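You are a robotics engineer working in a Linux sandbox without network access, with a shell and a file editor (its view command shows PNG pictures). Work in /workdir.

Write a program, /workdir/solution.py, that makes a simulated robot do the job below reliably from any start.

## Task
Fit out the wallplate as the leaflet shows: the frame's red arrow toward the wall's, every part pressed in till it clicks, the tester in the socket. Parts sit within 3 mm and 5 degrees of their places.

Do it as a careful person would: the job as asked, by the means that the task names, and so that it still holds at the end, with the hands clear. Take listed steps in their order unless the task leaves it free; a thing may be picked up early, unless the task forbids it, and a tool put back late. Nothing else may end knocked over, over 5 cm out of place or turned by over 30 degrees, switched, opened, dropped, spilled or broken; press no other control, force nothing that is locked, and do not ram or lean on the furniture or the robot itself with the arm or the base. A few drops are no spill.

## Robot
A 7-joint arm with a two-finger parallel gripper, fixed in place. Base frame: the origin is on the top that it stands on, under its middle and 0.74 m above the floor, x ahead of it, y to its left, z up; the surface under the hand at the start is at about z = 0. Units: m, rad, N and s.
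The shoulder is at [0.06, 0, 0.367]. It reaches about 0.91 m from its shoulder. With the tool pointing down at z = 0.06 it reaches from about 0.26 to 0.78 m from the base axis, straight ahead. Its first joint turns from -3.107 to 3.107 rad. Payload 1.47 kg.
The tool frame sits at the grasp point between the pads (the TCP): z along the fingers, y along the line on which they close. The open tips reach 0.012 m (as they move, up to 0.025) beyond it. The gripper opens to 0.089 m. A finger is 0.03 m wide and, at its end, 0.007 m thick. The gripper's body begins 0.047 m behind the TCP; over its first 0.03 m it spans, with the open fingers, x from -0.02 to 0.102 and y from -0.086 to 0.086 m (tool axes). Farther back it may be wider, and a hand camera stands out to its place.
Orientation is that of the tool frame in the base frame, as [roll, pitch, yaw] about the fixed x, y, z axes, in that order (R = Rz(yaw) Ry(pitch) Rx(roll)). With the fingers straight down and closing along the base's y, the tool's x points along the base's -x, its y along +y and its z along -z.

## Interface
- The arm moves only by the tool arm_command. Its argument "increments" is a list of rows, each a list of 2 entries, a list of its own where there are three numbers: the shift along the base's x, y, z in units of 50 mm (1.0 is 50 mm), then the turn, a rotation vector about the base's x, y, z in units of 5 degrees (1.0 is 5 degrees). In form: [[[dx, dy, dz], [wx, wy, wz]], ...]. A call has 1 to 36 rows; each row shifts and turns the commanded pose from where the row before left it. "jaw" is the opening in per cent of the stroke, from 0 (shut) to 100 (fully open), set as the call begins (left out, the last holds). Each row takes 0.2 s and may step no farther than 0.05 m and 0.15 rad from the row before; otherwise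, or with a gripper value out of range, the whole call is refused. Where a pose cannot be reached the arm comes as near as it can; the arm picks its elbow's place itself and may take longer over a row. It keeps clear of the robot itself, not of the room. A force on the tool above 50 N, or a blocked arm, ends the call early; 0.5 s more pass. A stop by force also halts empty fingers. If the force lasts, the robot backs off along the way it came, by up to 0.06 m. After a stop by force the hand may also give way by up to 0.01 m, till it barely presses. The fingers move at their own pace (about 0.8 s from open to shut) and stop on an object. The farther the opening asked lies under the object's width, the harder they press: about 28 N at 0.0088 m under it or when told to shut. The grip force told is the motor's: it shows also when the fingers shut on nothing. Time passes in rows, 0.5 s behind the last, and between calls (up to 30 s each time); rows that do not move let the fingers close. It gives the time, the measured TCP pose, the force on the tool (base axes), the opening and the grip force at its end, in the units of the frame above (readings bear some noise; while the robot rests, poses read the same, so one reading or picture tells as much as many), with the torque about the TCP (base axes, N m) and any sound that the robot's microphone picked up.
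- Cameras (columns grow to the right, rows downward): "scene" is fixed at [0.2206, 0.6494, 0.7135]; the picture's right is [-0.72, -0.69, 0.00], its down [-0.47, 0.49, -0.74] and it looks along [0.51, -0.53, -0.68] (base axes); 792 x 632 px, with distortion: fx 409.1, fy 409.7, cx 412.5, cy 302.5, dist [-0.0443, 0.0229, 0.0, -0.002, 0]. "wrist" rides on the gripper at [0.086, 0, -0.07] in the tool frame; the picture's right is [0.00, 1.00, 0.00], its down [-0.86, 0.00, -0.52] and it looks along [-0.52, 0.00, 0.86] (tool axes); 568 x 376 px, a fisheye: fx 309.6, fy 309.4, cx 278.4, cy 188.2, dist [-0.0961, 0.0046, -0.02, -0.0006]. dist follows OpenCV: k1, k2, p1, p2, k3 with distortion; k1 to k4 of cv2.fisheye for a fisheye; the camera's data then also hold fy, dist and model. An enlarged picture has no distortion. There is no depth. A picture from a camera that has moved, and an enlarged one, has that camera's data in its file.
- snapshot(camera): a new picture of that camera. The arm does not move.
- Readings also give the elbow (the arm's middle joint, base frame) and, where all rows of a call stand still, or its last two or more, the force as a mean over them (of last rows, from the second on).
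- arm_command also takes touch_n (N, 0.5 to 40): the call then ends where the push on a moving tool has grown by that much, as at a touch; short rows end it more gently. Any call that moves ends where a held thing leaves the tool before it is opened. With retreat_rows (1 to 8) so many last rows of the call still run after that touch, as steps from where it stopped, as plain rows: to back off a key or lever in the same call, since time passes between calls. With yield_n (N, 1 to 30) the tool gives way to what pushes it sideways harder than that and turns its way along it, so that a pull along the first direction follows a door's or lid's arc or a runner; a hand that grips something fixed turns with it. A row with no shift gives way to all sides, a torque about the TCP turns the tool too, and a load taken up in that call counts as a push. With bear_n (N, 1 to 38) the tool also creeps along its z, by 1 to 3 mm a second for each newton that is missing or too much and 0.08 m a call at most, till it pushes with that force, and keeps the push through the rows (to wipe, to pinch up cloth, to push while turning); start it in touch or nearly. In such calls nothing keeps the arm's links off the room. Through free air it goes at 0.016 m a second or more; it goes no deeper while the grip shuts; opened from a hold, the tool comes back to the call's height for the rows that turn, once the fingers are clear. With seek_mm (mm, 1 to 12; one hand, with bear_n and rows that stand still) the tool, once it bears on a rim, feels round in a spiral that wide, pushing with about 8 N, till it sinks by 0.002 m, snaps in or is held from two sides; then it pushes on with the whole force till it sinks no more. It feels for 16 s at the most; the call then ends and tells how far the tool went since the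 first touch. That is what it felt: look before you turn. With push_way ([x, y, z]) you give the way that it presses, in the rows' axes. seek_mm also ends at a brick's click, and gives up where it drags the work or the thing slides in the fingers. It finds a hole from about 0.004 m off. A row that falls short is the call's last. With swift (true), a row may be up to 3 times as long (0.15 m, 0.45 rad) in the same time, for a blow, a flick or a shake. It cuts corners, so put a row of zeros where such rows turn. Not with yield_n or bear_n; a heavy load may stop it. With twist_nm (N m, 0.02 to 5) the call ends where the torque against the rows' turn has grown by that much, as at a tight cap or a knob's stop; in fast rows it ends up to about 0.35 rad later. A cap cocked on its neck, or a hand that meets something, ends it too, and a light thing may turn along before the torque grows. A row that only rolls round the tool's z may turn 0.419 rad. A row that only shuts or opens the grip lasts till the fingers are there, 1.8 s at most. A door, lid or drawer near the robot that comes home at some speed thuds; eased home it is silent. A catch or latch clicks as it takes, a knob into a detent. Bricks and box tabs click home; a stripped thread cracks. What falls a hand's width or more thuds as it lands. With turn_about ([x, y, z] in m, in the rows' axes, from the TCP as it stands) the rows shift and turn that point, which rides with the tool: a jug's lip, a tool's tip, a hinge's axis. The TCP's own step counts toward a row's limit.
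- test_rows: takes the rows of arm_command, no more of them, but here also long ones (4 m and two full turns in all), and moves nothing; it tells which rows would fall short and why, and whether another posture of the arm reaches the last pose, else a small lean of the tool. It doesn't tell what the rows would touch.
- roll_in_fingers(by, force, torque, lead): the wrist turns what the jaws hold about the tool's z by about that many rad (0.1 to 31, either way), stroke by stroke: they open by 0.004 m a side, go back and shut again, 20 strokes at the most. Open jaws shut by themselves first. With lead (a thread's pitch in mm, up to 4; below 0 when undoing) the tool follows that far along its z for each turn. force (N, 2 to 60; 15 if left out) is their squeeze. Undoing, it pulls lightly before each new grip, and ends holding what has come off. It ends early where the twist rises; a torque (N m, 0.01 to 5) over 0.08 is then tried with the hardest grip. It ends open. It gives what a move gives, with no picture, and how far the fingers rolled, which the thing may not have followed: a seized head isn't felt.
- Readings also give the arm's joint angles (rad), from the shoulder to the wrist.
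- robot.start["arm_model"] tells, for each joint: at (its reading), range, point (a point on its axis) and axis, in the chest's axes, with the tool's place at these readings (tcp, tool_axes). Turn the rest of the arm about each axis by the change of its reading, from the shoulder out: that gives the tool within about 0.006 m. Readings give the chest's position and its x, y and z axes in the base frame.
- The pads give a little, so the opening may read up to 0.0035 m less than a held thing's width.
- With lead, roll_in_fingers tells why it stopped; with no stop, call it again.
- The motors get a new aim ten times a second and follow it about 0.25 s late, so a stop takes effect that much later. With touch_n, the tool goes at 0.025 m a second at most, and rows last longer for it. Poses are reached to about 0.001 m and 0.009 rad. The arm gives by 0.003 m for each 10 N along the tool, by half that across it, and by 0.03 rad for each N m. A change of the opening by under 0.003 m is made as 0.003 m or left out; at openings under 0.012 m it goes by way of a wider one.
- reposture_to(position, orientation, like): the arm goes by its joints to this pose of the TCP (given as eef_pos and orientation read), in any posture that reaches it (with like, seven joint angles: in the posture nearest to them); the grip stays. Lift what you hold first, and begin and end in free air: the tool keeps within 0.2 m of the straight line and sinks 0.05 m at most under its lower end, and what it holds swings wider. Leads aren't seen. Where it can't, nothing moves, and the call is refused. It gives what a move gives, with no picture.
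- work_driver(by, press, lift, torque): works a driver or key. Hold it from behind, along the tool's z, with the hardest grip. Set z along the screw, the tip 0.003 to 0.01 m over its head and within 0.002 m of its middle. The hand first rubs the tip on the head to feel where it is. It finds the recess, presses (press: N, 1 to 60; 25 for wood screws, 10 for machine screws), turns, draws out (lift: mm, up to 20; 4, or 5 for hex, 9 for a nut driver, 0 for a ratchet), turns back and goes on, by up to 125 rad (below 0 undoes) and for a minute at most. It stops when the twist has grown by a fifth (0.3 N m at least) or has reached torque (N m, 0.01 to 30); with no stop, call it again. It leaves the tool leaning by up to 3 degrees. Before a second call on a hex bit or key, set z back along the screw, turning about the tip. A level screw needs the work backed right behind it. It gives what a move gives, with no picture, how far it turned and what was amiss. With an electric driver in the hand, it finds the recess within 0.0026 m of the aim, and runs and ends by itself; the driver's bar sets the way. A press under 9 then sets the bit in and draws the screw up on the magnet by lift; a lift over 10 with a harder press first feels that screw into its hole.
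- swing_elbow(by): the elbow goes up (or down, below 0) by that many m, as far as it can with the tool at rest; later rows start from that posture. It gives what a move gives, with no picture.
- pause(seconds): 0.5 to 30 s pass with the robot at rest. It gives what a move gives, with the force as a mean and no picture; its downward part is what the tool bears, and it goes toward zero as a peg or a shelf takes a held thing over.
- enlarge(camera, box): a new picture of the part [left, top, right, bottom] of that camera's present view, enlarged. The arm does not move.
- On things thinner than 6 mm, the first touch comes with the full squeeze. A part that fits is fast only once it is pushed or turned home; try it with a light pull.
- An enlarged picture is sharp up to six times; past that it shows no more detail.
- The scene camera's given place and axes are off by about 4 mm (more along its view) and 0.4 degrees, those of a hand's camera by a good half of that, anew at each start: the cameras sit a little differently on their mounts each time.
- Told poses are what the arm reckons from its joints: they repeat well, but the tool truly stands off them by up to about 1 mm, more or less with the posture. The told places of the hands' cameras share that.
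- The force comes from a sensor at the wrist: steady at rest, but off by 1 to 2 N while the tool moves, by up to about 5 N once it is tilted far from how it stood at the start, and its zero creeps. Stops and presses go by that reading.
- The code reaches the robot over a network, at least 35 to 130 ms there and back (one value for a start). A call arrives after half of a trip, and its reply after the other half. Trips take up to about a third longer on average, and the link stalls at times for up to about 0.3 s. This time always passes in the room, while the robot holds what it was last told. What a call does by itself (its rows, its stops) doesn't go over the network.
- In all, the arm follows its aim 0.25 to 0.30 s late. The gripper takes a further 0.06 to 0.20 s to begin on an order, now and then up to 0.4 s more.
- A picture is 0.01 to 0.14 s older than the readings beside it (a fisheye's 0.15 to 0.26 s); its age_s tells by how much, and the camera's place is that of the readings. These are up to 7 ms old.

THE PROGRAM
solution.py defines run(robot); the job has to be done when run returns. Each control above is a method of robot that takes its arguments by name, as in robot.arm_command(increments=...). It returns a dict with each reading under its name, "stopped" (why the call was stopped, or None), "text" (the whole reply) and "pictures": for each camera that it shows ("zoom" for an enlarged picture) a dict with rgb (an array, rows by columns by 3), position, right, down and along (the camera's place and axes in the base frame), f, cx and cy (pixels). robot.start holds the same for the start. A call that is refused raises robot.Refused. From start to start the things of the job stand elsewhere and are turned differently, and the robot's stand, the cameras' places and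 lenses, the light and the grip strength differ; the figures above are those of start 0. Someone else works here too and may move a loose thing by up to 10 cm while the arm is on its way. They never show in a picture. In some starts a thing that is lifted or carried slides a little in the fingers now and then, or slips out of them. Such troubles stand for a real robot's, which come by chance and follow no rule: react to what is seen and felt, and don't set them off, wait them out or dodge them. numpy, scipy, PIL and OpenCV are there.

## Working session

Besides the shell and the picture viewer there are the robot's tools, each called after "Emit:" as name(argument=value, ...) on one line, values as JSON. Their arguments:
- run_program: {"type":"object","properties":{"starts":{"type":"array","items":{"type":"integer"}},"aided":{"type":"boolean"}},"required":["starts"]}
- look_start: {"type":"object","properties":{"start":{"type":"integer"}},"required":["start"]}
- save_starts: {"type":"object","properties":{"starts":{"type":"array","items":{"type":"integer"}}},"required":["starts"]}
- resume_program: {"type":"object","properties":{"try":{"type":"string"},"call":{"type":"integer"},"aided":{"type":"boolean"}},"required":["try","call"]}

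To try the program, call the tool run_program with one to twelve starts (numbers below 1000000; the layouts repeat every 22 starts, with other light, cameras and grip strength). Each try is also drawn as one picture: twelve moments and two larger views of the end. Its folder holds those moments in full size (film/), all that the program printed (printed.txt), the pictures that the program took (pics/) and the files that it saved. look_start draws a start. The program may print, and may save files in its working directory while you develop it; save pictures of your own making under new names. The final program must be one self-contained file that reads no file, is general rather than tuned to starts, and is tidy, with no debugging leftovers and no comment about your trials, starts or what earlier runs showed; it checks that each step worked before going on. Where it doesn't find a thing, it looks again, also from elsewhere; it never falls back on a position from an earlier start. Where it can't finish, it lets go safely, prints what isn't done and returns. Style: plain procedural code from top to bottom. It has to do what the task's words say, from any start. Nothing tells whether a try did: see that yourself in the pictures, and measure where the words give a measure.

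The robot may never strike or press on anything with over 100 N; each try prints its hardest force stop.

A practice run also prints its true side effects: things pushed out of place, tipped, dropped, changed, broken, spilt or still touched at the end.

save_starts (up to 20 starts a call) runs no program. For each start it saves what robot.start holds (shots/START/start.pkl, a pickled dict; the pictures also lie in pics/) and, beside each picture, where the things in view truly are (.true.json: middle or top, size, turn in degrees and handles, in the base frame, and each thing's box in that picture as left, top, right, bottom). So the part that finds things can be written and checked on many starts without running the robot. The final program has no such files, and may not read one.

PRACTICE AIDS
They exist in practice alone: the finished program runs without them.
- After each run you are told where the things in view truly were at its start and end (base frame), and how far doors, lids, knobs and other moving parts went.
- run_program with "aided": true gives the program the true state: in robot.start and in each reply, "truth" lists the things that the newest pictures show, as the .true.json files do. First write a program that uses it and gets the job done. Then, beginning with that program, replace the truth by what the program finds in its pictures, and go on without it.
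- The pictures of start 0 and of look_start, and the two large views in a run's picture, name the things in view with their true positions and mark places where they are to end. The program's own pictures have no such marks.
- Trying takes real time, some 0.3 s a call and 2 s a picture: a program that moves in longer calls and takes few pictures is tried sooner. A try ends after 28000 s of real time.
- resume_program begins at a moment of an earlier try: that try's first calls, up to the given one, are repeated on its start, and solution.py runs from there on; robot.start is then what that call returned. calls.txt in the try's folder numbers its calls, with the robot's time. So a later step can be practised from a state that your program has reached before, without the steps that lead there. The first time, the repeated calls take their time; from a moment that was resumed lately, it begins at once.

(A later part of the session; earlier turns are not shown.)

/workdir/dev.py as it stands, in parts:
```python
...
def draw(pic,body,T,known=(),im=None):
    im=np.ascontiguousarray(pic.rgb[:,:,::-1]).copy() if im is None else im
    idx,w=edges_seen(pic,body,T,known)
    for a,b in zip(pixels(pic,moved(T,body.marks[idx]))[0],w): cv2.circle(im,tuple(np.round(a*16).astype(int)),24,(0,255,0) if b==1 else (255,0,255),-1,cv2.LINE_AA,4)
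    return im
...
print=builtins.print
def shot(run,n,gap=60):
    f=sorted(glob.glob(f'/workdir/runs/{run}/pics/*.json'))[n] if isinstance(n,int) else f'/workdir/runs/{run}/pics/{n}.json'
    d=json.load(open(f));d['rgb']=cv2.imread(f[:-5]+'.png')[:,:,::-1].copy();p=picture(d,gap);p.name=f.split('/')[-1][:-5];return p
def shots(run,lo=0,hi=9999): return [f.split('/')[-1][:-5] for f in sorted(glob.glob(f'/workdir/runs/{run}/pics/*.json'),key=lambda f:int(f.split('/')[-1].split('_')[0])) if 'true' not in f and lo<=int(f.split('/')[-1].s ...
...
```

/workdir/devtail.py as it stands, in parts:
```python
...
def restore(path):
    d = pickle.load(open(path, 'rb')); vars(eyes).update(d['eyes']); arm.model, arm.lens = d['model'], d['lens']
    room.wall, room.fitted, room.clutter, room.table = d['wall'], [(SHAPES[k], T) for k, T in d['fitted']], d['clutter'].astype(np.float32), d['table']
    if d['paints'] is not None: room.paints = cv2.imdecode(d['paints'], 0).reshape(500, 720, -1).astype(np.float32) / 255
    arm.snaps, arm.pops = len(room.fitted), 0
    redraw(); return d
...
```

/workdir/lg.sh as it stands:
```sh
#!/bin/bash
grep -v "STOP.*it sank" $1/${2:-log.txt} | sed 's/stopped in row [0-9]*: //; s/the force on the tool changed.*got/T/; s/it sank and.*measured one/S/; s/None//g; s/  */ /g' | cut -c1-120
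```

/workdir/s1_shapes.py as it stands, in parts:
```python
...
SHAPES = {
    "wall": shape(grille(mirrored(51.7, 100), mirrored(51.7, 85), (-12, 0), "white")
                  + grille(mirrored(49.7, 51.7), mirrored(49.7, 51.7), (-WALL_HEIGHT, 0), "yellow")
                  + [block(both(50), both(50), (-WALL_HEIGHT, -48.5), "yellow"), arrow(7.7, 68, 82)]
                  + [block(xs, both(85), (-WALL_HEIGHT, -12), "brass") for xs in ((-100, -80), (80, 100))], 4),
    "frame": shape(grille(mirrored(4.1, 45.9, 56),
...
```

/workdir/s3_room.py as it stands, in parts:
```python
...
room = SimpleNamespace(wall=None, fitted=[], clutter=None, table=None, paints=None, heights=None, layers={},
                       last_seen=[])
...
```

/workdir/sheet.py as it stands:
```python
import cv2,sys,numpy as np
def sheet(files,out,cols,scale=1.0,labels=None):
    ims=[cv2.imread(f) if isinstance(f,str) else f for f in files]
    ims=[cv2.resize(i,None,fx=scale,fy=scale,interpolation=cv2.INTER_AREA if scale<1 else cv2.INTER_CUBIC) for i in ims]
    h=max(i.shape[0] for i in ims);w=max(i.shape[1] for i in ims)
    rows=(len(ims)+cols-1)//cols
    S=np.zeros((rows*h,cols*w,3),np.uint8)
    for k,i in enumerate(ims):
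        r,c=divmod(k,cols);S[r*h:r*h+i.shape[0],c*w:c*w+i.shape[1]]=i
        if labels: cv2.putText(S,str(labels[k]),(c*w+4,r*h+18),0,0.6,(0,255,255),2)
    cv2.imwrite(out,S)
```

Emit:
run_program(starts=[62,56,50,64,47,55,59,63,45,58,57,65])

```text
start 62: the program ran to its end; ended at 2549 s after 1518 calls; force stops 0; side effects: none; picture: runs/025_start62/film.png
truly, at the start (base frame, m): grey support frame middle [0.476, 0.387, 0.006], turned 89.0 degrees; white switch module middle [0.36, 0.22, 0.011], turned 47.0 degrees; white switch module middle [0.285, -0.192, 0.011], turned 162.0 degrees; blue dimmer module middle [0.23, 0.153, 0.012], turned -38.0 degrees; yellow bell push module middle [0.596, 0.266, 0.011], turned -132.0 degrees; black aerial module middle [0.613, 0.138, 0.012], turned 11.0 degrees; red socket module middle [0.271, 0.283, 0.011], turned 24.0 degrees; white cover plate middle [0.331, -0.047, 0.006], turned -31.0 degrees; white dimmer knob middle [0.278, 0.072, 0.008], turned 25.0 degrees; orange socket tester middle [0.164, 0.05, 0.011], turned -40.0 degrees
truly, at the end (base frame, m): grey support frame middle [0.424, 0.113, 0.049], turned -135.0 degrees; white switch module middle [0.36, 0.22, 0.011], turned 47.0 degrees; white switch module middle [0.459, 0.113, 0.048], turned -136.0 degrees; blue dimmer module middle [0.23, 0.153, 0.012], turned -38.0 degrees; yellow bell push module middle [0.442, 0.131, 0.049], turned -136.0 degrees; black aerial module middle [0.425, 0.148, 0.053], turned 45.0 degrees; red socket module middle [0.389, 0.113, 0.048], turned -135.0 degrees; white cover plate middle [0.318, -0.084, 0.006], turned -33.0 degrees; white dimmer knob middle [0.278, 0.072, 0.008],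 turned 25.0 degrees; orange socket tester middle [0.164, 0.05, 0.011], turned -40.0 degrees; blue adaptor middle [0.184, -0.255, 0.021], turned -135.0 degrees; pressure gauge middle [0.131, -0.187, 0.023], turned -135.0 degrees; long brown pipe middle [0.131, -0.308, 0.043], turned -135.0 degrees; short brown pipe middle [0.078, -0.255, 0.026], turned -135.0 degrees; white test cap middle [0.057, -0.134, 0.013], turned -135.0 degrees; orange strainer washer middle [0.028, -0.205, 0.008], turned -135.0 degrees
Trouble with the white part: the white part is no longer where it was. @ 242
Trouble with the white part: the fingers did not close on the white part as they should. @ 512
Trouble with the white part: the white part was not found. @ 686
Trouble with the white part: the fingers did not close on the white part as they should. @ 760
Trouble with the white part: the white part is no longer where it was. @ 820
Trouble with the white part: the white part was not found. @ 1029
Trouble with the white part: the white part was not found. @ 1238
Trouble with the white part: the fingers did not close on the white part as they should. @ 1312
Trouble with the white part: the white part is no longer where it was. @ 1383
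Trouble with the white part: the fingers did not close on the white part as they should. @ 1450
Trouble with the white part: the fingers did not close on the white part as they should. @ 1517
Stopped: the white part did not click home. Not fitted: white, blue, cover, tester, knob @ 1517
END call 1518 t 2548 cpu 680 @ 1518

start 56: the program ran to its end; ended at 1051 s after 673 calls; force stops 0; side effects: none; picture: runs/025_start56/film.png
truly, at the start (base frame, m): grey support frame middle [0.573, -0.289, 0.006], turned -151.0 degrees; white switch module middle [0.469, -0.107, 0.011], turned -14.0 degrees; white switch module middle [0.283, -0.081, 0.011], turned -111.0 degrees; blue dimmer module middle [0.389, -0.163, 0.012], turned -38.0 degrees; yellow bell push module middle [0.686, -0.444, 0.011], turned 116.0 degrees; black aerial module middle [0.558, -0.038, 0.012], turned 77.0 degrees; red socket module middle [0.372, -0.398, 0.011], turned 147.0 degrees; white cover plate middle [0.17, -0.338, 0.006], turned 173.0 degrees; white dimmer knob middle [0.326, -0.14, 0.008], turned 144.0 degrees; orange socket tester middle [0.037, -0.184, 0.011], turned 1.0 degrees; pressure gauge middle [-0.04, -0.275, 0.023], turned 180.0 degrees; blue adaptor middle [-0.05, -0.36, 0.021], turned 180.0 degrees; long brown pipe middle [-0.125, -0.36, 0.043], turned 180.0 degrees; white test cap middle [-0.055, -0.185, 0.013], turned 180.0 degrees; short brown pipe middle [-0.125, -0.285, 0.026], turned 180.0 degrees; leaflet middle [0.418, -0.55, 0.133], turned -178.0 degrees
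truly, at the end (base frame, m): grey support frame middle [0.38, -0.27, 0.049], turned 180.0 degrees; white switch module middle [0.355, -0.27, 0.048], turned 0.0 degrees; white switch module middle [0.405, -0.295, 0.048], turned 0.0 degrees; blue dimmer module middle [0.355, -0.294, 0.054], turned 0.0 degrees; yellow bell push module middle [0.405, -0.27, 0.049], turned 0.0 degrees; black aerial module middle [0.405, -0.246, 0.053], turned 0.0 degrees; red socket module middle [0.355, -0.246, 0.048], turned 180.0 degrees; white cover plate middle [0.38, -0.27, 0.058], turned -180.0 degrees; white dimmer knob middle [0.355, -0.294, 0.073], turned 105.0 degrees; orange socket tester middle [0.355, -0.246, 0.069], turned 180.0 degrees; leaflet middle [0.418, -0.55, 0.133], turned -178.0 degrees; pressure gauge middle [-0.04, -0.275, 0.023], turned 180.0 degrees
The wallplate is fitted out. @ 672
END call 673 t 1051 cpu 92 @ 673

start 50: the program ran to its end; ended at 1209 s after 733 calls; force stops 0; side effects: none; picture: runs/025_start50/film.png
truly, at the start (base frame, m): grey support frame middle [0.684, 0.371, 0.006], turned 144.0 degrees; white switch module middle [0.648, 0.056, 0.011], turned -6.0 degrees; white switch module middle [0.231, -0.011, 0.011], turned 122.0 degrees; blue dimmer module middle [0.383, 0.232, 0.012], turned -75.0 degrees; yellow bell push module middle [0.824, 0.273, 0.011], turned -71.0 degrees; black aerial module middle [0.477, 0.361, 0.012], turned -85.0 degrees; red socket module middle [0.583, 0.312, 0.011], turned 178.0 degrees; white cover plate middle [0.453, -0.037, 0.006], turned -117.0 degrees; white dimmer knob middle [0.323, -0.08, 0.008], turned -53.0 degrees; orange socket tester middle [0.316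, 0.065, 0.011], turned 176.0 degrees
truly, at the end (base frame, m): grey support frame middle [0.53, 0.149, 0.049], turned -135.0 degrees; white switch module middle [0.565, 0.149, 0.048], turned 44.0 degrees; white switch module middle [0.513, 0.131, 0.048], turned -135.0 degrees; blue dimmer module middle [0.53, 0.114, 0.054], turned 45.0 degrees; yellow bell push module middle [0.548, 0.166, 0.049], turned 45.0 degrees; black aerial module middle [0.531, 0.184, 0.053], turned 45.0 degrees; red socket module middle [0.495, 0.148, 0.048], turned -135.0 degrees; white cover plate middle [0.53, 0.149, 0.058], turned -135.0 degrees; white dimmer knob middle [0.53, 0.114, 0.073], turned -43.0 degrees; orange socket tester middle [0.495, 0.148, 0.069], turned -135.0 degrees; leaflet middle [0.734, -0.061, 0.133], turned -136.0 degrees; pressure gauge middle [0.237, -0.152, 0.023], turned -135.0 degrees; blue adaptor middle [0.29, -0.219, 0.021], turned -135.0 degrees
Trouble with the blue part: there is no clear way for the arm. @ 463
The wallplate is fitted out. @ 732
END call 733 t 1209 cpu 151 @ 733

start 64: the program ran to its end; ended at 1019 s after 635 calls; force stops 0; side effects: none; picture: runs/025_start64/film.png
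truly, at the start (base frame, m): grey support frame middle [0.661, -0.303, 0.006], turned 164.0 degrees; white switch module middle [0.789, -0.274, 0.011], turned -117.0 degrees; white switch module middle [0.324, -0.271, 0.011], turned 108.0 degrees; blue dimmer module middle [0.271, -0.19, 0.012], turned -152.0 degrees; yellow bell push module middle [0.662, -0.141, 0.011], turned -26.0 degrees; black aerial module middle [0.774, -0.133, 0.012], turned -84.0 degrees; red socket module middle [0.488, -0.334, 0.011], turned 12.0 degrees; white cover plate middle [0.195, -0.337, 0.006], turned -61.0 degrees; white dimmer knob middle [0.509, -0.092, 0.008], turned 123.0 degrees; orange socket tester middle [0.359, -0.129, 0.011], turned 158.0 degrees
truly, at the end (base frame, m): grey support frame middle [0.48, -0.22, 0.049], turned -180.0 degrees; white switch module middle [0.455, -0.22, 0.048], turned 1.0 degrees; white switch module middle [0.505, -0.244, 0.048], turned 0.0 degrees; blue dimmer module middle [0.455, -0.245, 0.054], turned 0.0 degrees; yellow bell push module middle [0.505, -0.22, 0.049], turned 0.0 degrees; black aerial module middle [0.505, -0.195, 0.053], turned 0.0 degrees; red socket module middle [0.455, -0.196, 0.048], turned -180.0 degrees; white cover plate middle [0.48, -0.22, 0.058], turned 0.0 degrees; white dimmer knob middle [0.455, -0.245, 0.073], turned 115.0 degrees; orange socket tester middle [0.455, -0.196, 0.069], turned -180.0 degrees; leaflet middle [0.548, -0.513, 0.133], turned 177.0 degrees; pressure gauge middle [0.06, -0.225, 0.023], turned -180.0 degrees; blue adaptor middle [0.05, -0.31, 0.021], turned -180.0 degrees
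The wallplate is fitted out. @ 634
END call 635 t 1019 cpu 86 @ 635

start 47: the program ran to its end; ended at 1287 s after 813 calls; force stops 0; side effects: none; picture: runs/025_start47/film.png
truly, at the start (base frame, m): grey support frame middle [0.651, -0.278, 0.006], turned 15.0 degrees; white switch module middle [0.589, -0.401, 0.011], turned 61.0 degrees; white switch module middle [0.406, -0.41, 0.011], turned -102.0 degrees; blue dimmer module middle [0.336, -0.185, 0.012], turned 109.0 degrees; yellow bell push module middle [0.659, -0.149, 0.011], turned -28.0 degrees; black aerial module middle [0.565, -0.114, 0.012], turned -156.0 degrees; red socket module middle [0.77, -0.389, 0.011], turned -108.0 degrees; white cover plate middle [0.21, -0.369, 0.006], turned -82.0 degrees; white dimmer knob middle [0.2, -0.125, 0.008], turned -107.0 degrees; orange socket tester middle [0.478, -0.289, 0.015], turned -108.0 degrees
truly, at the end (base frame, m): white switch module middle [0.505, -0.295, 0.048], turned 0.0 degrees; white switch module middle [0.455, -0.27, 0.048], turned 1.0 degrees; blue dimmer module middle [0.455, -0.294, 0.054], turned 0.0 degrees; yellow bell push module middle [0.505, -0.27, 0.049], turned 0.0 degrees; black aerial module middle [0.505, -0.246, 0.053], turned 0.0 degrees; red socket module middle [0.455, -0.246, 0.048], turned 180.0 degrees; white cover plate middle [0.48, -0.27, 0.058], turned 0.0 degrees; white dimmer knob middle [0.455, -0.294, 0.073], turned -107.0 degrees; orange socket tester middle [0.455, -0.246, 0.069], turned 180.0 degrees; leaflet middle [0.48, -0.564, 0.133], turned 180.0 degrees; pressure gauge middle [0.06, -0.275, 0.023], turned 180.0 degrees
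Trouble with the red part: the red part is no longer where it was. @ 429
The wallplate is fitted out. @ 812
END call 813 t 1287 cpu 135 @ 813

start 55: the program ran to its end; ended at 1426 s after 856 calls; force stops 0; side effects: none; picture: runs/025_start55/film.png
truly, at the start (base frame, m): grey support frame middle [0.553, 0.316, 0.006], turned 39.0 degrees; white switch module middle [0.717, 0.284, 0.011], turned 156.0 degrees; white switch module middle [0.267, 0.155, 0.011], turned -30.0 degrees; blue dimmer module middle [0.335, 0.05, 0.012], turned -93.0 degrees; yellow bell push module middle [0.686, 0.186, 0.011], turned -29.0 degrees; black aerial module middle [0.592, 0.048, 0.012], turned 33.0 degrees; red socket module middle [0.754, 0.217, 0.011], turned -178.0 degrees; white cover plate middle [0.41, -0.137, 0.006], turned -34.0 degrees; white dimmer knob middle [0.372, -0.02, 0.008], turned 42.0 degrees; orange socket tester middle [0.47, 0.103, 0.015], turned -144.0 degrees; leaflet middle [0.707, -0.104, 0.133], turned -135.0 degrees; pressure gauge middle [0.202, -0.187, 0.023], turned -135.0 degrees; blue adaptor middle [0.255, -0.254, 0.021], turned -135.0 degrees; long brown pipe middle [0.202, -0.308, 0.043], turned -135.0 degrees; white test cap middle [0.127, -0.134, 0.013], turned -135.0 degrees; short brown pipe middle [0.149, -0.254, 0.026], turned -135.0 degrees
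truly, at the end (base frame, m): white switch module middle [0.477, 0.096, 0.048], turned -135.0 degrees; white switch module middle [0.53, 0.114, 0.048], turned -135.0 degrees; blue dimmer module middle [0.494, 0.078, 0.054], turned 45.0 degrees; yellow bell push module middle [0.513, 0.131, 0.049], turned 45.0 degrees; black aerial module middle [0.495, 0.148, 0.053], turned 46.0 degrees; red socket module middle [0.46, 0.113, 0.048], turned -135.0 degrees; white cover plate middle [0.495, 0.113, 0.058], turned 46.0 degrees; white dimmer knob middle [0.494, 0.078, 0.073], turned 45.0 degrees; orange socket tester middle [0.46, 0.113, 0.069], turned -135.0 degrees; leaflet middle [0.707, -0.104, 0.133], turned -135.0 degrees; pressure gauge middle [0.202, -0.187, 0.023], turned -135.0 degrees
Trouble with the white part: the fingers did not close on the white part as they should. @ 377
The wallplate is fitted out. @ 855
END call 856 t 1426 cpu 153 @ 856

start 59: the program ran to its end; ended at 1020 s after 635 calls; force stops 0; side effects: none; picture: runs/025_start59/film.png
truly, at the start (base frame, m): grey support frame middle [0.819, 0.329, 0.006], turned 99.0 degrees; white switch module middle [0.569, 0.484, 0.011], turned -50.0 degrees; white switch module middle [0.382, 0.272, 0.011], turned 111.0 degrees; blue dimmer module middle [0.258, 0.099, 0.012], turned 38.0 degrees; yellow bell push module middle [0.488, 0.44, 0.011], turned -54.0 degrees; black aerial module middle [0.438, 0.346, 0.012], turned -165.0 degrees; red socket module middle [0.696, 0.446, 0.011], turned 52.0 degrees; white cover plate middle [0.505, -0.025, 0.006], turned -130.0 degrees; white dimmer knob middle [0.448, 0.241, 0.008], turned 90.0 degrees; orange socket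 tester middle [0.435, 0.09, 0.011], turned 170.0 degrees
truly, at the end (base frame, m): grey support frame middle [0.601, 0.219, 0.049], turned -135.0 degrees; white switch module middle [0.636, 0.22, 0.048], turned 45.0 degrees; white switch module middle [0.583, 0.202, 0.048], turned 45.0 degrees; blue dimmer module middle [0.6, 0.185, 0.054], turned 45.0 degrees; yellow bell push module middle [0.619, 0.237, 0.049], turned 45.0 degrees; black aerial module middle [0.601, 0.254, 0.053], turned 45.0 degrees; red socket module middle [0.566, 0.219, 0.048], turned -135.0 degrees; white cover plate middle [0.601, 0.219, 0.058], turned -135.0 degrees; white dimmer knob middle [0.6, 0.185, 0.073], turned 98.0 degrees; orange socket tester middle [0.566, 0.219, 0.069], turned -135.0 degrees; leaflet middle [0.777, -0.024, 0.133], turned -136.0 degrees; pressure gauge middle [0.308, -0.081, 0.023], turned -135.0 degrees; blue adaptor middle [0.361, -0.148, 0.021], turned -135.0 degrees
The wallplate is fitted out. @ 634
END call 635 t 1020 cpu 84 @ 635

start 63: the program ran to its end; ended at 1072 s after 664 calls; force stops 0; side effects: none; picture: runs/025_start63/film.png
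truly, at the start (base frame, m): grey support frame middle [0.74, 0.343, 0.006], turned 48.0 degrees; white switch module middle [0.64, 0.403, 0.011], turned 94.0 degrees; white switch module middle [0.341, -0.074, 0.011], turned 42.0 degrees; blue dimmer module middle [0.327, 0.221, 0.012], turned 40.0 degrees; yellow bell push module middle [0.781, 0.238, 0.011], turned -55.0 degrees; black aerial module middle [0.486, 0.482, 0.012], turned 73.0 degrees; red socket module middle [0.481, 0.363, 0.011], turned -94.0 degrees; white cover plate middle [0.509, -0.033, 0.006], turned 39.0 degrees; white dimmer knob middle [0.386, 0.28, 0.008], turned -20.0 degrees; orange socket tester middle [0.373, 0.049, 0.011], turned 171.0 degrees; pressure gauge middle [0.272, -0.117, 0.023], turned -135.0 degrees; white test cap middle [0.198, -0.064, 0.013], turned -135.0 degrees; blue adaptor middle [0.325, -0.184, 0.021], turned -135.0 degrees
truly, at the end (base frame, m): grey support frame middle [0.566, 0.184, 0.049], turned -135.0 degrees; white switch module middle [0.601, 0.184, 0.048], turned 45.0 degrees; white switch module middle [0.548, 0.166, 0.048], turned 45.0 degrees; blue dimmer module middle [0.565, 0.149, 0.054], turned 45.0 degrees; yellow bell push module middle [0.583, 0.201, 0.049], turned -135.0 degrees; black aerial module middle [0.566, 0.219, 0.053], turned 45.0 degrees; red socket module middle [0.531, 0.183, 0.048], turned -135.0 degrees; white cover plate middle [0.566, 0.184, 0.058], turned 44.0 degrees; white dimmer knob middle [0.565, 0.149, 0.073], turned -54.0 degrees; orange socket tester middle [0.531, 0.183, 0.069], turned -135.0 degrees; leaflet middle [0.788, -0.012, 0.133], turned -135.0 degrees; pressure gauge middle [0.272, -0.117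, 0.023], turned -135.0 degrees; blue adaptor middle [0.325, -0.184, 0.021], turned -135.0 degrees
The wallplate is fitted out. @ 663
END call 664 t 1072 cpu 84 @ 664

start 45: the program ran to its end; ended at 1220 s after 754 calls; force stops 0; side effects: none; picture: runs/025_start45/film.png
truly, at the start (base frame, m): grey support frame middle [0.723, 0.287, 0.006], turned -140.0 degrees; white switch module middle [0.497, 0.341, 0.011], turned 164.0 degrees; white switch module middle [0.385, 0.199, 0.011], turned -57.0 degrees; blue dimmer module middle [0.281, 0.219, 0.012], turned 117.0 degrees; yellow bell push module middle [0.655, 0.388, 0.011], turned 62.0 degrees; black aerial module middle [0.423, 0.26, 0.012], turned -6.0 degrees; red socket module middle [0.52, 0.514, 0.011], turned 96.0 degrees; white cover plate middle [0.463, -0.02, 0.006], turned -7.0 degrees; white dimmer knob middle [0.288, -0.026, 0.008], turned 3.0 degrees; orange socket tester middle [0.664, 0.119, 0.011], turned 116.0 degrees; blue adaptor middle [0.325, -0.184, 0.021], turned -135.0 degrees; leaflet middle [0.73, -0.064, 0.133], turned -138.0 degrees; pressure gauge middle [0.272, -0.117, 0.023], turned -135.0 degrees; long brown pipe middle [0.272, -0.237, 0.043], turned -135.0 degrees; short brown pipe middle [0.219, -0.184, 0.026], turned -135.0 degrees; white test cap middle [0.198, -0.064, 0.013], turned -135.0 degrees
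truly, at the end (base frame, m): grey support frame middle [0.566, 0.184, 0.049], turned -135.0 degrees; white switch module middle [0.601, 0.185, 0.048], turned 45.0 degrees; white switch module middle [0.548, 0.166, 0.048], turned 45.0 degrees; blue dimmer module middle [0.565, 0.149, 0.054], turned 46.0 degrees; yellow bell push module middle [0.583, 0.202, 0.049], turned 45.0 degrees; black aerial module middle [0.566, 0.219, 0.053], turned 45.0 degrees; red socket module middle [0.531, 0.183, 0.048], turned -135.0 degrees; white cover plate middle [0.566, 0.184, 0.058], turned 45.0 degrees; white dimmer knob middle [0.565, 0.149, 0.073], turned -172.0 degrees; orange socket tester middle [0.531, 0.183, 0.069], turned -135.0 degrees; leaflet middle [0.73, -0.064, 0.133], turned -138.0 degrees; pressure gauge middle [0.272, -0.117, 0.023], turned -135.0 degrees
Trouble with the black part: the rows must be a list of 1 to 36 entries. @ 153
The wallplate is fitted out. @ 753
END call 754 t 1220 cpu 104 @ 754

start 58: the program ran to its end; ended at 2009 s after 1270 calls; force stops 0; side effects: none; picture: runs/025_start58/film.png
truly, at the start (base frame, m): grey support frame middle [0.732, 0.196, 0.006], turned -23.0 degrees; white switch module middle [0.735, 0.389, 0.011], turned 33.0 degrees; white switch module middle [0.271, 0.061, 0.011], turned 162.0 degrees; blue dimmer module middle [0.365, 0.268, 0.012], turned -99.0 degrees; yellow bell push module middle [0.634, 0.419, 0.011], turned 158.0 degrees; black aerial module middle [0.622, 0.27, 0.012], turned 105.0 degrees; red socket module middle [0.442, 0.284, 0.011], turned 143.0 degrees; white cover plate middle [0.412, -0.084, 0.006], turned -123.0 degrees; white dimmer knob middle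 [0.35, 0.086, 0.008], turned 34.0 degrees; orange socket tester middle [0.19, -0.008, 0.011], turned -5.0 degrees; blue adaptor middle [0.29, -0.219, 0.021], turned -135.0 degrees; pressure gauge middle [0.237, -0.152, 0.023], turned -135.0 degrees; leaflet middle [0.745, -0.057, 0.133], turned -135.0 degrees; long brown pipe middle [0.237, -0.272, 0.043], turned -135.0 degrees; short brown pipe middle [0.184, -0.219, 0.026], turned -135.0 degrees; white test cap middle [0.163, -0.099, 0.013], turned -135.0 degrees
truly, at the end (base frame, m): white switch module middle [0.565, 0.149, 0.048], turned 45.0 degrees; white switch module middle [0.513, 0.131, 0.048], turned 46.0 degrees; blue dimmer module middle [0.53, 0.114, 0.054], turned 45.0 degrees; yellow bell push module middle [0.548, 0.166, 0.049], turned 46.0 degrees; black aerial module middle [0.531, 0.184, 0.053], turned 45.0 degrees; red socket module middle [0.495, 0.148, 0.048], turned -135.0 degrees; white cover plate middle [0.53, 0.149, 0.058], turned -135.0 degrees; white dimmer knob middle [0.53, 0.114, 0.073], turned -16.0 degrees; orange socket tester middle [0.495, 0.148, 0.069], turned -135.0 degrees; leaflet middle [0.745, -0.057, 0.133], turned -135.0 degrees; pressure gauge middle [0.237, -0.152, 0.023], turned -135.0 degrees
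Trouble with the frame part: the frame part has slid in the fingers. @ 103
Trouble with the frame part: the frame part slipped out of the fingers. @ 112
Trouble with the yellow part: the yellow part slipped out of the fingers. @ 331
Trouble with the tester part: the tester part was not found. @ 1038
The wallplate is fitted out. @ 1269
END call 1270 t 2009 cpu 252 @ 1270

start 57: the program ran to its end; ended at 1065 s after 693 calls; force stops 0; side effects: none; picture: runs/025_start57/film.png
truly, at the start (base frame, m): grey support frame middle [0.667, 0.198, 0.006], turned -43.0 degrees; white switch module middle [0.69, 0.332, 0.011], turned -125.0 degrees; white switch module middle [0.399, -0.051, 0.011], turned 75.0 degrees; blue dimmer module middle [0.432, 0.315, 0.012], turned 136.0 degrees; yellow bell push module middle [0.47, 0.263, 0.011], turned 45.0 degrees; black aerial module middle [0.562, 0.454, 0.012], turned -40.0 degrees; red socket module middle [0.603, 0.278, 0.011], turned -155.0 degrees; white cover plate middle [0.328, -0.154, 0.006], turned -42.0 degrees; white dimmer knob middle [0.345, -0.018, 0.008], turned -4.0 degrees; orange socket tester middle [0.317, 0.058, 0.011], turned 23.0 degrees
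truly, at the end (base frame, m): white switch module middle [0.477, 0.096, 0.048], turned -135.0 degrees; white switch module middle [0.53, 0.114, 0.048], turned 46.0 degrees; blue dimmer module middle [0.494, 0.078, 0.054], turned -135.0 degrees; yellow bell push module middle [0.513, 0.131, 0.049], turned 45.0 degrees; black aerial module middle [0.495, 0.148, 0.053], turned -134.0 degrees; red socket module middle [0.46, 0.113, 0.048], turned -135.0 degrees; white cover plate middle [0.495, 0.113, 0.058], turned 45.0 degrees; white dimmer knob middle [0.494, 0.078, 0.073], turned -22.0 degrees; orange socket tester middle [0.46, 0.113, 0.069], turned -135.0 degrees; leaflet middle [0.633, -0.15, 0.133], turned -138.0 degrees; pressure gauge middle [0.202, -0.187, 0.023], turned -135.0 degrees
Trouble with the blue part: the blue part slipped out of the fingers. @ 455
The wallplate is fitted out. @ 692
END call 693 t 1065 cpu 110 @ 693

start 65: the program ran to its end; ended at 6469 s after 3845 calls; force stops 0; side effects: none; picture: runs/025_start65/film.png
truly, at the start (base frame, m): grey support frame middle [0.238, -0.689, 0.006], turned -77.0 degrees; white switch module middle [0.353, -0.608, 0.011], turned 105.0 degrees; white switch module middle [0.296, -0.223, 0.011], turned 104.0 degrees; blue dimmer module middle [0.2, -0.324, 0.012], turned 65.0 degrees; yellow bell push module middle [0.502, -0.584, 0.011], turned -18.0 degrees; black aerial module middle [0.404, -0.524, 0.012], turned 27.0 degrees; red socket module middle [0.26, -0.42, 0.011], turned -180.0 degrees; white cover plate middle [-0.018, -0.409, 0.006], turned 141.0 degrees; white dimmer knob middle [0.057, -0.19, 0.008], turned 147.0 degrees; orange socket tester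 middle [0.125, -0.287, 0.011], turned 12.0 degrees
truly, at the end (base frame, m): grey support frame middle [0.184, -0.495, 0.049], turned 135.0 degrees; white switch module middle [0.353, -0.608, 0.011], turned 105.0 degrees; white switch module middle [0.296, -0.223, 0.011], turned 104.0 degrees; blue dimmer module middle [0.2, -0.324, 0.012], turned 65.0 degrees; yellow bell push module middle [0.379, -0.429, 0.016], turned -119.0 degrees; black aerial module middle [0.219, -0.495, 0.053], turned -45.0 degrees; red socket module middle [0.26, -0.42, 0.011], turned -179.0 degrees; white cover plate middle [-0.018, -0.409, 0.006], turned 141.0 degrees; white dimmer knob middle [0.057, -0.19, 0.008], turned 147.0 degrees; orange socket tester middle [0.125, -0.287, 0.011], turned 12.0 degrees; white test cap middle [-0.064, -0.127, 0.013], turned 135.0 degrees; pressure gauge middle [-0.117, -0.202, 0.023], turned 135.0 degrees; orange strainer washer middle [-0.134, -0.099, 0.008], turned 135.0 degrees; blue adaptor middle [-0.184, -0.255, 0.021], turned 135.0 degrees
Trouble with the frame part: the frame part would not go into its seat. @ 130
Trouble with the frame part: the frame part was not found. @ 327
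Trouble with the frame part: the frame part was not found. @ 525
Trouble with the frame part: the frame part was not found. @ 717
Trouble with the frame part: the frame part was not found. @ 940
Trouble with the frame part: the frame part was not found. @ 1149
Trouble with the frame part: the frame part was not found. @ 1365
Trouble with the frame part: the frame part was not found. @ 1582
Trouble with the frame part: the frame part would not go into its seat. @ 1821
Trouble with the black part: the black part would not go into its seat. @ 2021
Trouble with the black part: the black part slipped out of the fingers. @ 2023
Trouble with the yellow part: the yellow part slipped out of the fingers. @ 2144
Trouble with the yellow part: the yellow part would not go into its seat. @ 2256
Trouble with the yellow part: the yellow part was not found. @ 2442
Trouble with the yellow part: the yellow part was not found. @ 2631
Trouble with the yellow part: the yellow part was not found. @ 2828
Trouble with the yellow part: the yellow part was not found. @ 3030
Trouble with the yellow part: the yellow part was not found. @ 3234
Trouble with the yellow part: the yellow part was not found. @ 3440
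Trouble with the yellow part: the yellow part was not found. @ 3643
Trouble with the yellow part: the yellow part was not found. @ 3844
Stopped: the yellow part did not click home. Not fitted: yellow, white, red, white, blue, cover, tester, knob @ 3844
END call 3845 t 6469 cpu 1602 @ 3845
```

```bash
cd /workdir
./lg.sh runs/025_start62 | head -120
```

```text
spot [415. 142.5 0. ] 0.43 237
wall [423.5 112.1 52.5] [ -0.14 0.02 -134.99] 0.58 [-2.3 -0.2 0.3] [-0.11 0.26 0.34]
 survey 8
STEP 0 frame call 61 t 72 cpu 6
 strange []
 strange []
 strange []
 strange []
 strange []
 strange []
 strange []
 identify frame frame 0.78 [475.8 385.2 12.5] [-0. 0. 89.]
 margin 119
 cost 1.2
 move True 1.2 lean 0 0 gap 36.6 [424. 112. 55.]
 last 0.8 [-0.3 0.1 -0. ]
 picked 27.6 of 27.6 [ 0.2 -0. 0.2] bias [-0.7 -0.2 0.6] [0.1 0. 0.4] 0.76
 hold 0.88 [-0.4 0.1 0.4] [-0.2 0.3 -0. ]
 touch [-0.6 -0.8 5. ]
 seek [-1.7 -0.2 1.2]
 push 20 [-27.4 -0.1 19. ] 0
 push 30 [-27.3 -0.1 18.1] 1
 eased [-1.8 -0.4 -0.7]
STEP 1 black call 110 t 157 cpu 9
 identify black black 0.89 [612.6 135. 11.8] [85. 8. 9.]
 cost 2.5
 move False 2.5 lean 15 15 gap 56.9 [402. 334. 12.]
 last 0.81 [ 0.4 0. -0. ]
 picked 46.8 of 46.9 [ 0.4 -0.8 0.4] bias [0. 0. 1.3] [ 0. 1.1 -0. ] 0.96
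 hold 0.99 [-0.3 -0.5 -0.2] [-0.1 -0.3 -0.2]
 set [-0.2 0.2 0.2]
 identify black black 0.82 [401.4 334.5 11.8] [77. 44. 48.]
 cost 2.8
 move False 2.8 lean 30 56 gap 62.9 [400. 335. 22.]
 last 0.95 [-0.2 -0.5 -0. ]
 picked 46.8 of 46.9 [ 0.1 -0.6 -0.7] bias [-0.3 -0.1 1.5] [-0.2 2.3 0.2] 0.82
 hold 0.91 [-1.7 0.3 1.2] [ 0.2 -2.6 0. ]
 set [0.3 0.3 0. ]
 identify black black 0.86 [400.1 333.6 22. ] [-0. 0. 29.]
 cost 0.6
 move True 0.6 lean 0 0 gap 58 [424. 147. 55.]
 last 0.98 [-0.3 0.3 -0. ]
 picked 41.8 of 42 [ 0.4 -0.3 -0.2] bias [-1.6 0.3 1.9] [-0.3 1.4 0.5] 0.97
 hold 0.97 [-0.6 -0.2 0.5] [-0.1 0.1 -0.1]
 touch [-0.8 -0.3 1.1]
 push 20 [-25.6 -18.5 29.2] 1
 eased [-0.8 -0.3 -0.2]
STEP 2 yellow call 183 t 277 cpu 20
 identify yellow yellow 0.83 [591.1 269. 11.8] [ 42. -94. -102.]
 cost 3.3
 move False 3.3 lean 45 40 gap 62.9 [405. 335. 22.]
 last 0.99 [ 1.3 0.1 -0. ]
 picked 46.8 of 46.9 [-0.8 -0.3 -0.1] bias [0.3 0.1 0. ] [ 0.1 -0.2 -0. ] 0.92
 hold 0.98 [-1.2 0.1 0.6] [ 0.1 -0.3 0.2]
 set [-0.2 0. -0.2]
 identify yellow yellow 0.83 [406.8 335.2 22. ] [ 0. -0. 90.]
 cost 0.4
 move True 0.4 lean 0 0 gap 58 [441. 130. 55.]
 last 0.99 [-0.1 -0.1 -0. ]
 picked 41.8 of 42 [0.2 0.2 0.3] bias [-1.2 0.3 1.9] [-0.2 1. 0.2] 0.99
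 hold 0.99 [-0. 0.1 -0.1] [ 0. 0.1 -0. ]
 touch [-0.4 -0.2 19.9]
 seek [-0.2 -1.2 1.4]
 push 20 [-25.6 4.5 29.7] 1
 eased [-0.3 -0.8 0.3]
STEP 3 white call 234 t 372 cpu 29
 identify white white 0.91 [ 286.7 -185.4 11.8] [ 18. 112. 121.]
 cost 1.5
 move False 1.5 lean 15 15 gap 62.9 [ 407. -207. 12.]
 last 0.1 [-0.1 1.3 0. ]
 identify white black 0.0 [ 280.6 -163.8 11.8] [ 26. 107. 116.]
Trouble with the white part: the white part is no longer where it was.
 survey 8
 strange [0.858 0.773]
 identify white white 0.3 [321.7 14.9 5.3] [ 10. 22. 146.]
 identify white white 0.28 [360.2 215.7 27.6] [26. 13. 46.]
 identify white red 0.0 [ 260.2 -174.6 23.2] [ 69. 60. -79.]
 identify white red 0.0 [317.7 81.2 23.2] [ 58. 67. -66.]
 identify white white 0.97 [ 254. -139.8 11.8] [ 20. 111. 121.]
 cost 3.3
 move False 3.3 lean 16 16 gap 47.4 [ 367. -262. 12.]
 last 0.95 [ 0.1 -0.1 -0. ]
 picked 30.4 of 31.4 [-0.2 0. 0.5] bias [-0.5 -0.2 1. ] [ 0.1 -0.2 -0.3] 0.86
 hold 0.98 [-0.4 -0.2 0.3] [ 0.1 -0.4 0. ]
 set [-0.1 -0.7 0. ]
 identify white white 0.92 [ 367.8 -261.7 11.8] [ 29. -105. -114.]
 cost 3.3
 move False 3.3 lean 45 41 gap 62.9 [ 418. -205. 22.]
 last 0.98 [ 0.5 0.1 -0. ]
 picked 46.8 of 46.9 [0. 0.9 0.9] bias [-0.7 0.2 0.6] [ 0. -5. 0.] 0.9
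 hold 0.95 [-1. -0.6 1. ] [-0. 4.3 -0.1]
 set [ 0.1 -0.3 0.7]
 identify white white 0.86 [ 417.5 -205.4 22. ] [ -0. 0. 120.]
 cost 1.0
 move True 1.0 lean 0 0 gap 58 [458. 112. 55.]
 last 0.96 [-0.3 0.4 -0. ]
 picked 41.8 of 42 [ 0.2 -0.3 0. ] bias [-1.4 -0.1 2. ] [0. 0.9 0.5] 0.98
 hold 0.98 [ 0.3 0.3 -0.2] [-0. 0.7 -0. ]
 touch [0.2 0.1 1.6]
 push 20 [-25.6 29.4 29.2] 1
 eased [-0.3 -0.2 0.3]
STEP 4 red call 380 t 618 cpu 82
 identify red red 0.94 [273. 276.4 11.9] [84. 18. 19.]
 cost 0.9
 move False 0.9 lean 15 15 gap 62.9 [379. 327. 12.]
 last 0.99 [ 0.5 -0.1 0. ]
 picked 46.8 of 46.9 [0.6 0.1 0.3] bias [ 0.5 -0.2 0. ] [-0.3 -0.2 0.1] 0.98
 hold 0.95 [-0.1 0.2 0.9] [-0.1 0.3 0. ]
 set [ 0.6 0.6 -0.9]
 identify red red 0.88 [379.8 327.8 11.9] [ 83. -22. -24.]
 cost 3.4
 move False 3.4 lean 30 55 gap 62.9 [382. 332. 22.]
 last 0.99 [-1.6 -0.1 0. ]
 picked 46.8 of 46.9 [-0.6 0.4 0.4] bias [-1. -0.2 1.4] [-0.3 0. -0. ] 0.97
 hold 0.99 [0.5 0.4 0.9] [-0.2 0.2 -0.1]
 set [-0.2 0.2 2.5]
 identify red red 0.91 [381.1 331.9 22. ] [ 0. 0. 60.]
 margin 99
 cost 1.5
 move True 1.5 lean 0 0 gap 58 [389. 112. 55.]
```

```bash
cd /workdir && ./lg.sh runs/025_start65 | head -75
```

```text
spot [ 202.5 -502.5 0. ] 0.25 170
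wall [ 189.1 -495.4 52.5] [ -0. 0.01 135.17] 0.23 [-1.4 -4.9 2.4] [-0.62 0.41 -0.16]
 REFUSED 40 reposture_to it found no way ther [-2.05 -0.67 -0.04 2.56 -0.03 1.26 0.03] [-1.32 -0.67 0. 2.56 -0. 1.26 0. 
 survey 8
STEP 0 frame call 64 t 76 cpu 5
 strange []
 strange [0.041]
 identify yellow black 0.0 [ 143.1 -549.3 26. ] [ 0. 0. 155.]
 identify yellow black 0.0 [ 146. -544.7 15.8] [ 34. 101. 109.]
 identify yellow yellow 0.0 [ 153.6 -531.9 27.2] [-33. 78. 37.]
 identify yellow black 0.0 [ 141.7 -549.8 13.9] [ 93. 154. 0.]
 strange []
 strange []
 strange []
 strange []
 strange []
 identify frame frame 0.25 [ 237.1 -693. 12.5] [ -0. -0. 105.]
 identify frame frame 0.31 [ 241.3 -686.9 12.5] [ 0. 0. 103.]
 identify frame frame 0.41 [ 236.6 -685.5 12.5] [ 0. 0. 103.]
 margin 84
 cost 1.2
 move True 1.2 lean 0 0 gap 36.6 [ 189. -495. 55.]
 last 0.24 [0.4 2.4 0. ]
 identify frame frame 0.19 [ 241.4 -691. 12.5] [ -0. 0. -77.]
 picked 27.7 of 27.6 [-0.1 0.6 1.3] bias [ 0.6 -1.1 -0.6] [ 0.6 -3.1 0.8] 0.29
 hold 0.73 [ 1.1 -1.7 -3.8] [-0.6 2.5 -1.8]
 touch [ 0.4 0.5 16.5]
 seek [-1.2 -1.7 12.9]
 seek [ 1.8 -1.5 12.5]
 hold 0.66 [-0.5 -0.8 0.4] [-0.3 0.6 -0.1]
 touch [-0.5 -0. 15.4]
 seek [ 4.3 4.7 10.7]
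 seek [7. 5.6 3.4]
Trouble with the frame part: the frame part would not go into its seat.
 hold 0.8 [ 0.4 -0.8 -0.5] [-0.4 0.4 0.5]
 set [-0.3 -0.9 5.5]
 REFUSED 151 reposture_to it found no way ther [-2.06 -0.67 -0.03 2.56 -0.02 1.26 0.02] [-1.32 -0.67 0. 2.56 -0. 1.26 0.
 survey 8
 strange [0.071]
 identify frame frame 0.0 [ 243.6 -435.7 -14.1] [ -37. -11. -128.]
 identify frame frame 0.0 [ 161.5 -477.7 171.2] [-28. -13. -42.]
 strange []
 strange []
 strange []
 strange []
 strange []
 strange []
 strange []
 identify frame frame 0.0 [ 256.2 -649.5 12.5] [ 0. -0. 96.]
 identify frame frame 0.0 [ -5.9 -417.6 12.5] [ -0. 0. 135.]
 identify frame frame 0.0 [ -52.2 -379.4 12.5] [ -0. 0. 136.]
 identify frame frame 0.0 [-260.5 -343.2 12.5] [ 0. -0. 43.]
 identify frame frame 0.0 [ 390.3 -563.2 12.5] [ -0. 0. 109.]
 identify frame frame 0.0 [ 152.1 -780.4 12.5] [0. 0. 8.]
 identify frame frame 0.0 [ 317.3 -182.3 12.5] [ -0. -0. 140.]
 strange []
 identify frame frame 0.0 [ 215.1 -682.1 132.3] [ 22. -23. 87.]
 strange [0.077]
 identify frame frame 0.16 [ -16.4 -413.1 20.3] [ 3. -4. 139.]
 identify frame frame 0.15 [ -17.2 -413.5 19.4] [ 4. 2. -41.]
 strange [0.049]
 identify frame frame 0.1 [ -18.9 -411.1 21.8] [ 2. 5. -38.]
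 identify frame frame 0.12 [ -16.8 -409.2 16.7] [ -0. 1. -40.]
 strange [0.065]
 identify frame frame 0.21 [-301.7 -374.5 11. ] [ 0. -4. 42.]
 identify frame frame 0.2 [-303.9 -370.5 15.6] [-4. -9. 45.]
Trouble with the frame part: the frame part was not found.
 REFUSED 335 reposture_to it found no way ther [-2.09 -0.67 -0.01 2.56 -0. 1.25 0. ] [-1.32 -0.67 0. 2.56 -0. 1.26 0. ]
 survey 8
 strange [0.054 0.035 0.022]
 identify frame frame 0.0 [ 250.4 -446.1 -30.6] [ -38. 3. -165.]
 identify frame frame 0.0 [ 76.7 -445.5 26.8] [-27. -13. -24.]
 identify frame frame 0.0 [ 120.8 -539.9 133.8] [ 35. 17. 132.]
 identify frame frame 0.0 [ 225.8 -488.2 -80. ] [ 16. -35. -54.]
 strange []
```

```bash
cd /workdir && cat > t45.py <<'E'
from dev import *
run=sys.argv[1]
names=[n for n in shots(run) if not n.startswith('000')][:7];print(names)
d=restore(f'runs/{run}/state0.pkl')
pics=[shot(run,n,88.8) for n in names if 'zoom' in n][:5]
ims=[draw(p,SHAPES['wall'],room.wall) for p in pics]
print([i.shape for i in ims])
sheet([cv2.resize(i,(640,640),interpolation=cv2.INTER_AREA) for i in ims],'tmp/a.png',3)
E
python3 t45.py 025_start65; grep -h "^wall" runs/02[0-5]*/log.txt | tr -s ' ' | sed 's/.*\] \(0\.[0-9]* .*\)/\1/' | awk '{print}' | tail -14; ./lg.sh runs/025_start62 | sed -n '/STEP 5/,$p' | grep -v "strange\|0\.0 \[" | head -60
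```

```text
['007_wrist', '010_wrist', '013_zoom', '016_zoom', '024_zoom', '034_zoom', '039_zoom']
[(568, 568, 3), (568, 568, 3), (568, 568, 3), (568, 568, 3), (568, 568, 3)]
0.47 0.54 [-0.8 -2.9 -0.6] [0.14 0.17 0.2 ]
0.47 0.56 [-1.2 0.3 -2.9] [ 0.21 -0.08 0.15]
0.51 [-2.1 0.8 -0. ] [ 0.03 -0.24 0.07]
0.66 [-1.1 0.7 0.2] [-0.11 -0.18 0.13]
0.54 [-1.9 2.8 3.4] [0.19 0.12 0.16]
0.63 [ 1.5 -0.9 -4.1] [-0.06 -0.06 -0.07]
0.67 [-0.3 -1.1 -1.8] [-0.11 -0.22 0.32]
0.46 [-1.7 -2.4 4. ] [-0.09 0.23 -0.09]
0.58 [ 1.1 -0.7 3.2] [-0.22 0.28 0.24]
0.6 [-1.3 -0.6 3.2] [ 0.14 -0.26 0.46]
0.58 [-2.3 -0.2 0.3] [-0.11 0.26 0.34]
0.55 [-1.6 0.8 0.3] [0.02 0.21 0.15]
0.59 [-0.7 0.4 -1.2] [-0.15 0.09 -0.29]
0.23 [-1.4 -4.9 2.4] [-0.62 0.41 -0.16]
STEP 5 white call 456 t 746 cpu 93
 identify white white 0.05 [366.2 -96.6 22. ] [ 0. -0. 46.]
 identify white white 0.08 [301.9 -1.2 22. ] [ 0. 0. 48.]
 identify white white 0.31 [ 332.4 -111. 22. ] [ -0. -0. 151.]
 identify white white 0.48 [ 341.4 -108. 22. ] [ -0. -0. 149.]
 cost 2.6
 move True 2.6 lean 0 0 gap 52 [406. 94. 55.]
 last 0.22 [-0.3 -0.4 -0. ]
 identify white white 0.27 [ 331.4 -115.8 22. ] [ -0. 0. 148.]
Trouble with the white part: the fingers did not close on the white part as they should.
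 survey 8
 identify white white 0.27 [321.5 15. 5.1] [ 9. 22. 145.]
 identify white white 0.27 [360.2 215.8 27.7] [27. 11. 47.]
 identify white white 0.21 [ 341.2 -104.8 22. ] [ 0. 0. 151.]
 identify white white 0.07 [361.6 -97.7 22. ] [-0. 0. 53.]
 identify white white 0.07 [274.8 -41.8 22. ] [-0. -0. 68.]
 identify white white 0.26 [ 330.1 -104.2 4.3] [ -1. -4. 148.]
 identify white white 0.2 [ 13.4 270.4 60.7] [42. 28. 50.]
 identify white black 0.14 [ 31. 168.8 38.5] [107. -0. 1.]
Trouble with the white part: the white part was not found.
 survey 8
 identify white white 0.36 [320. 14.2 2.8] [ 12. 20. 146.]
 identify white white 0.28 [359.4 218.9 18.1] [18. 13. 47.]
 identify white white 0.07 [387.6 30.7 91.5] [-30. -4. -63.]
 identify white white 0.4 [ 338.1 -112.9 22. ] [ 0. 0. 148.]
 identify white white 0.52 [ 336. -113.6 22. ] [ 0. 0. 148.]
 cost 5.4
 move False 5.4 lean 9 9 gap 57.4 [ 415. -205. 22.]
 last 0.21 [ 2.4 1.3 -0. ]
 identify white white 0.28 [ 341.3 -107.6 22. ] [ 0. 0. 149.]
Trouble with the white part: the fingers did not close on the white part as they should.
 survey 8
 identify white white 0.18 [365.7 209. 39.2] [61. 27. 42.]
 identify white white 0.25 [320.6 -8.5 -5.2] [ 22. 33. 139.]
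 identify white white 0.56 [ 334.3 -122.9 22. ] [ 0. -0. 146.]
 cost 3.9
 move True 3.9 lean 0 0 gap 49 [406. 94. 55.]
 last 0.16 [-0.8 -0.7 -0. ]
 identify white white 0.22 [ 333.8 -114.5 22. ] [ 0. -0. 146.]
Trouble with the white part: the white part is no longer where it was.
 survey 8
 identify white white 0.13 [361.8 216.1 21. ] [ -27. 21. -134.]
 identify white white 0.34 [321. 0.6 6.7] [ 14. 22. 145.]
 identify white white 0.28 [ 334. -119.7 22. ] [ -0. 0. 147.]
 identify white white 0.36 [ 332.3 -119.6 22. ] [ -0. -0. 146.]
 identify white white 0.21 [ 334.5 -121. 22. ] [ 0. 0. 147.]
 identify white white 0.27 [ 59.6 -136.4 23.2] [ 37. 76. -43.]
 identify white black 0.1 [ 71. -112.7 11.8] [81. 32. 34.]
 identify white white 0.04 [384.9 -71.9 22. ] [ 0. -0. 82.]
 identify white white 0.24 [ 317.1 -114.9 3.9] [ -1. 3. -34.]
 identify white black 0.15 [ 36.5 193.1 59.4] [ -0. -168. 65.]
 identify white white 0.14 [ 20.7 280.8 45.1] [ -35. 15. -134.]
Trouble with the white part: the white part was not found.
 survey 8
 identify white white 0.21 [358.5 216.7 17.3] [13. 4. 46.]
 identify white white 0.24 [327.2 -3.6 5.3] [ 8. 29. 144.]
 identify white white 0.13 [532.6 3.7 105. ] [-19. -15. 24.]
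 identify white white 0.42 [ 330.2 -128.9 22. ] [ 0. 0. 145.]
 identify white white 0.2 [ 331.1 -117.3 22. ] [ -0. 0. 149.]
 identify white white 0.1 [ 565.6 -314.5 22. ] [-0. -0. 14.]
```

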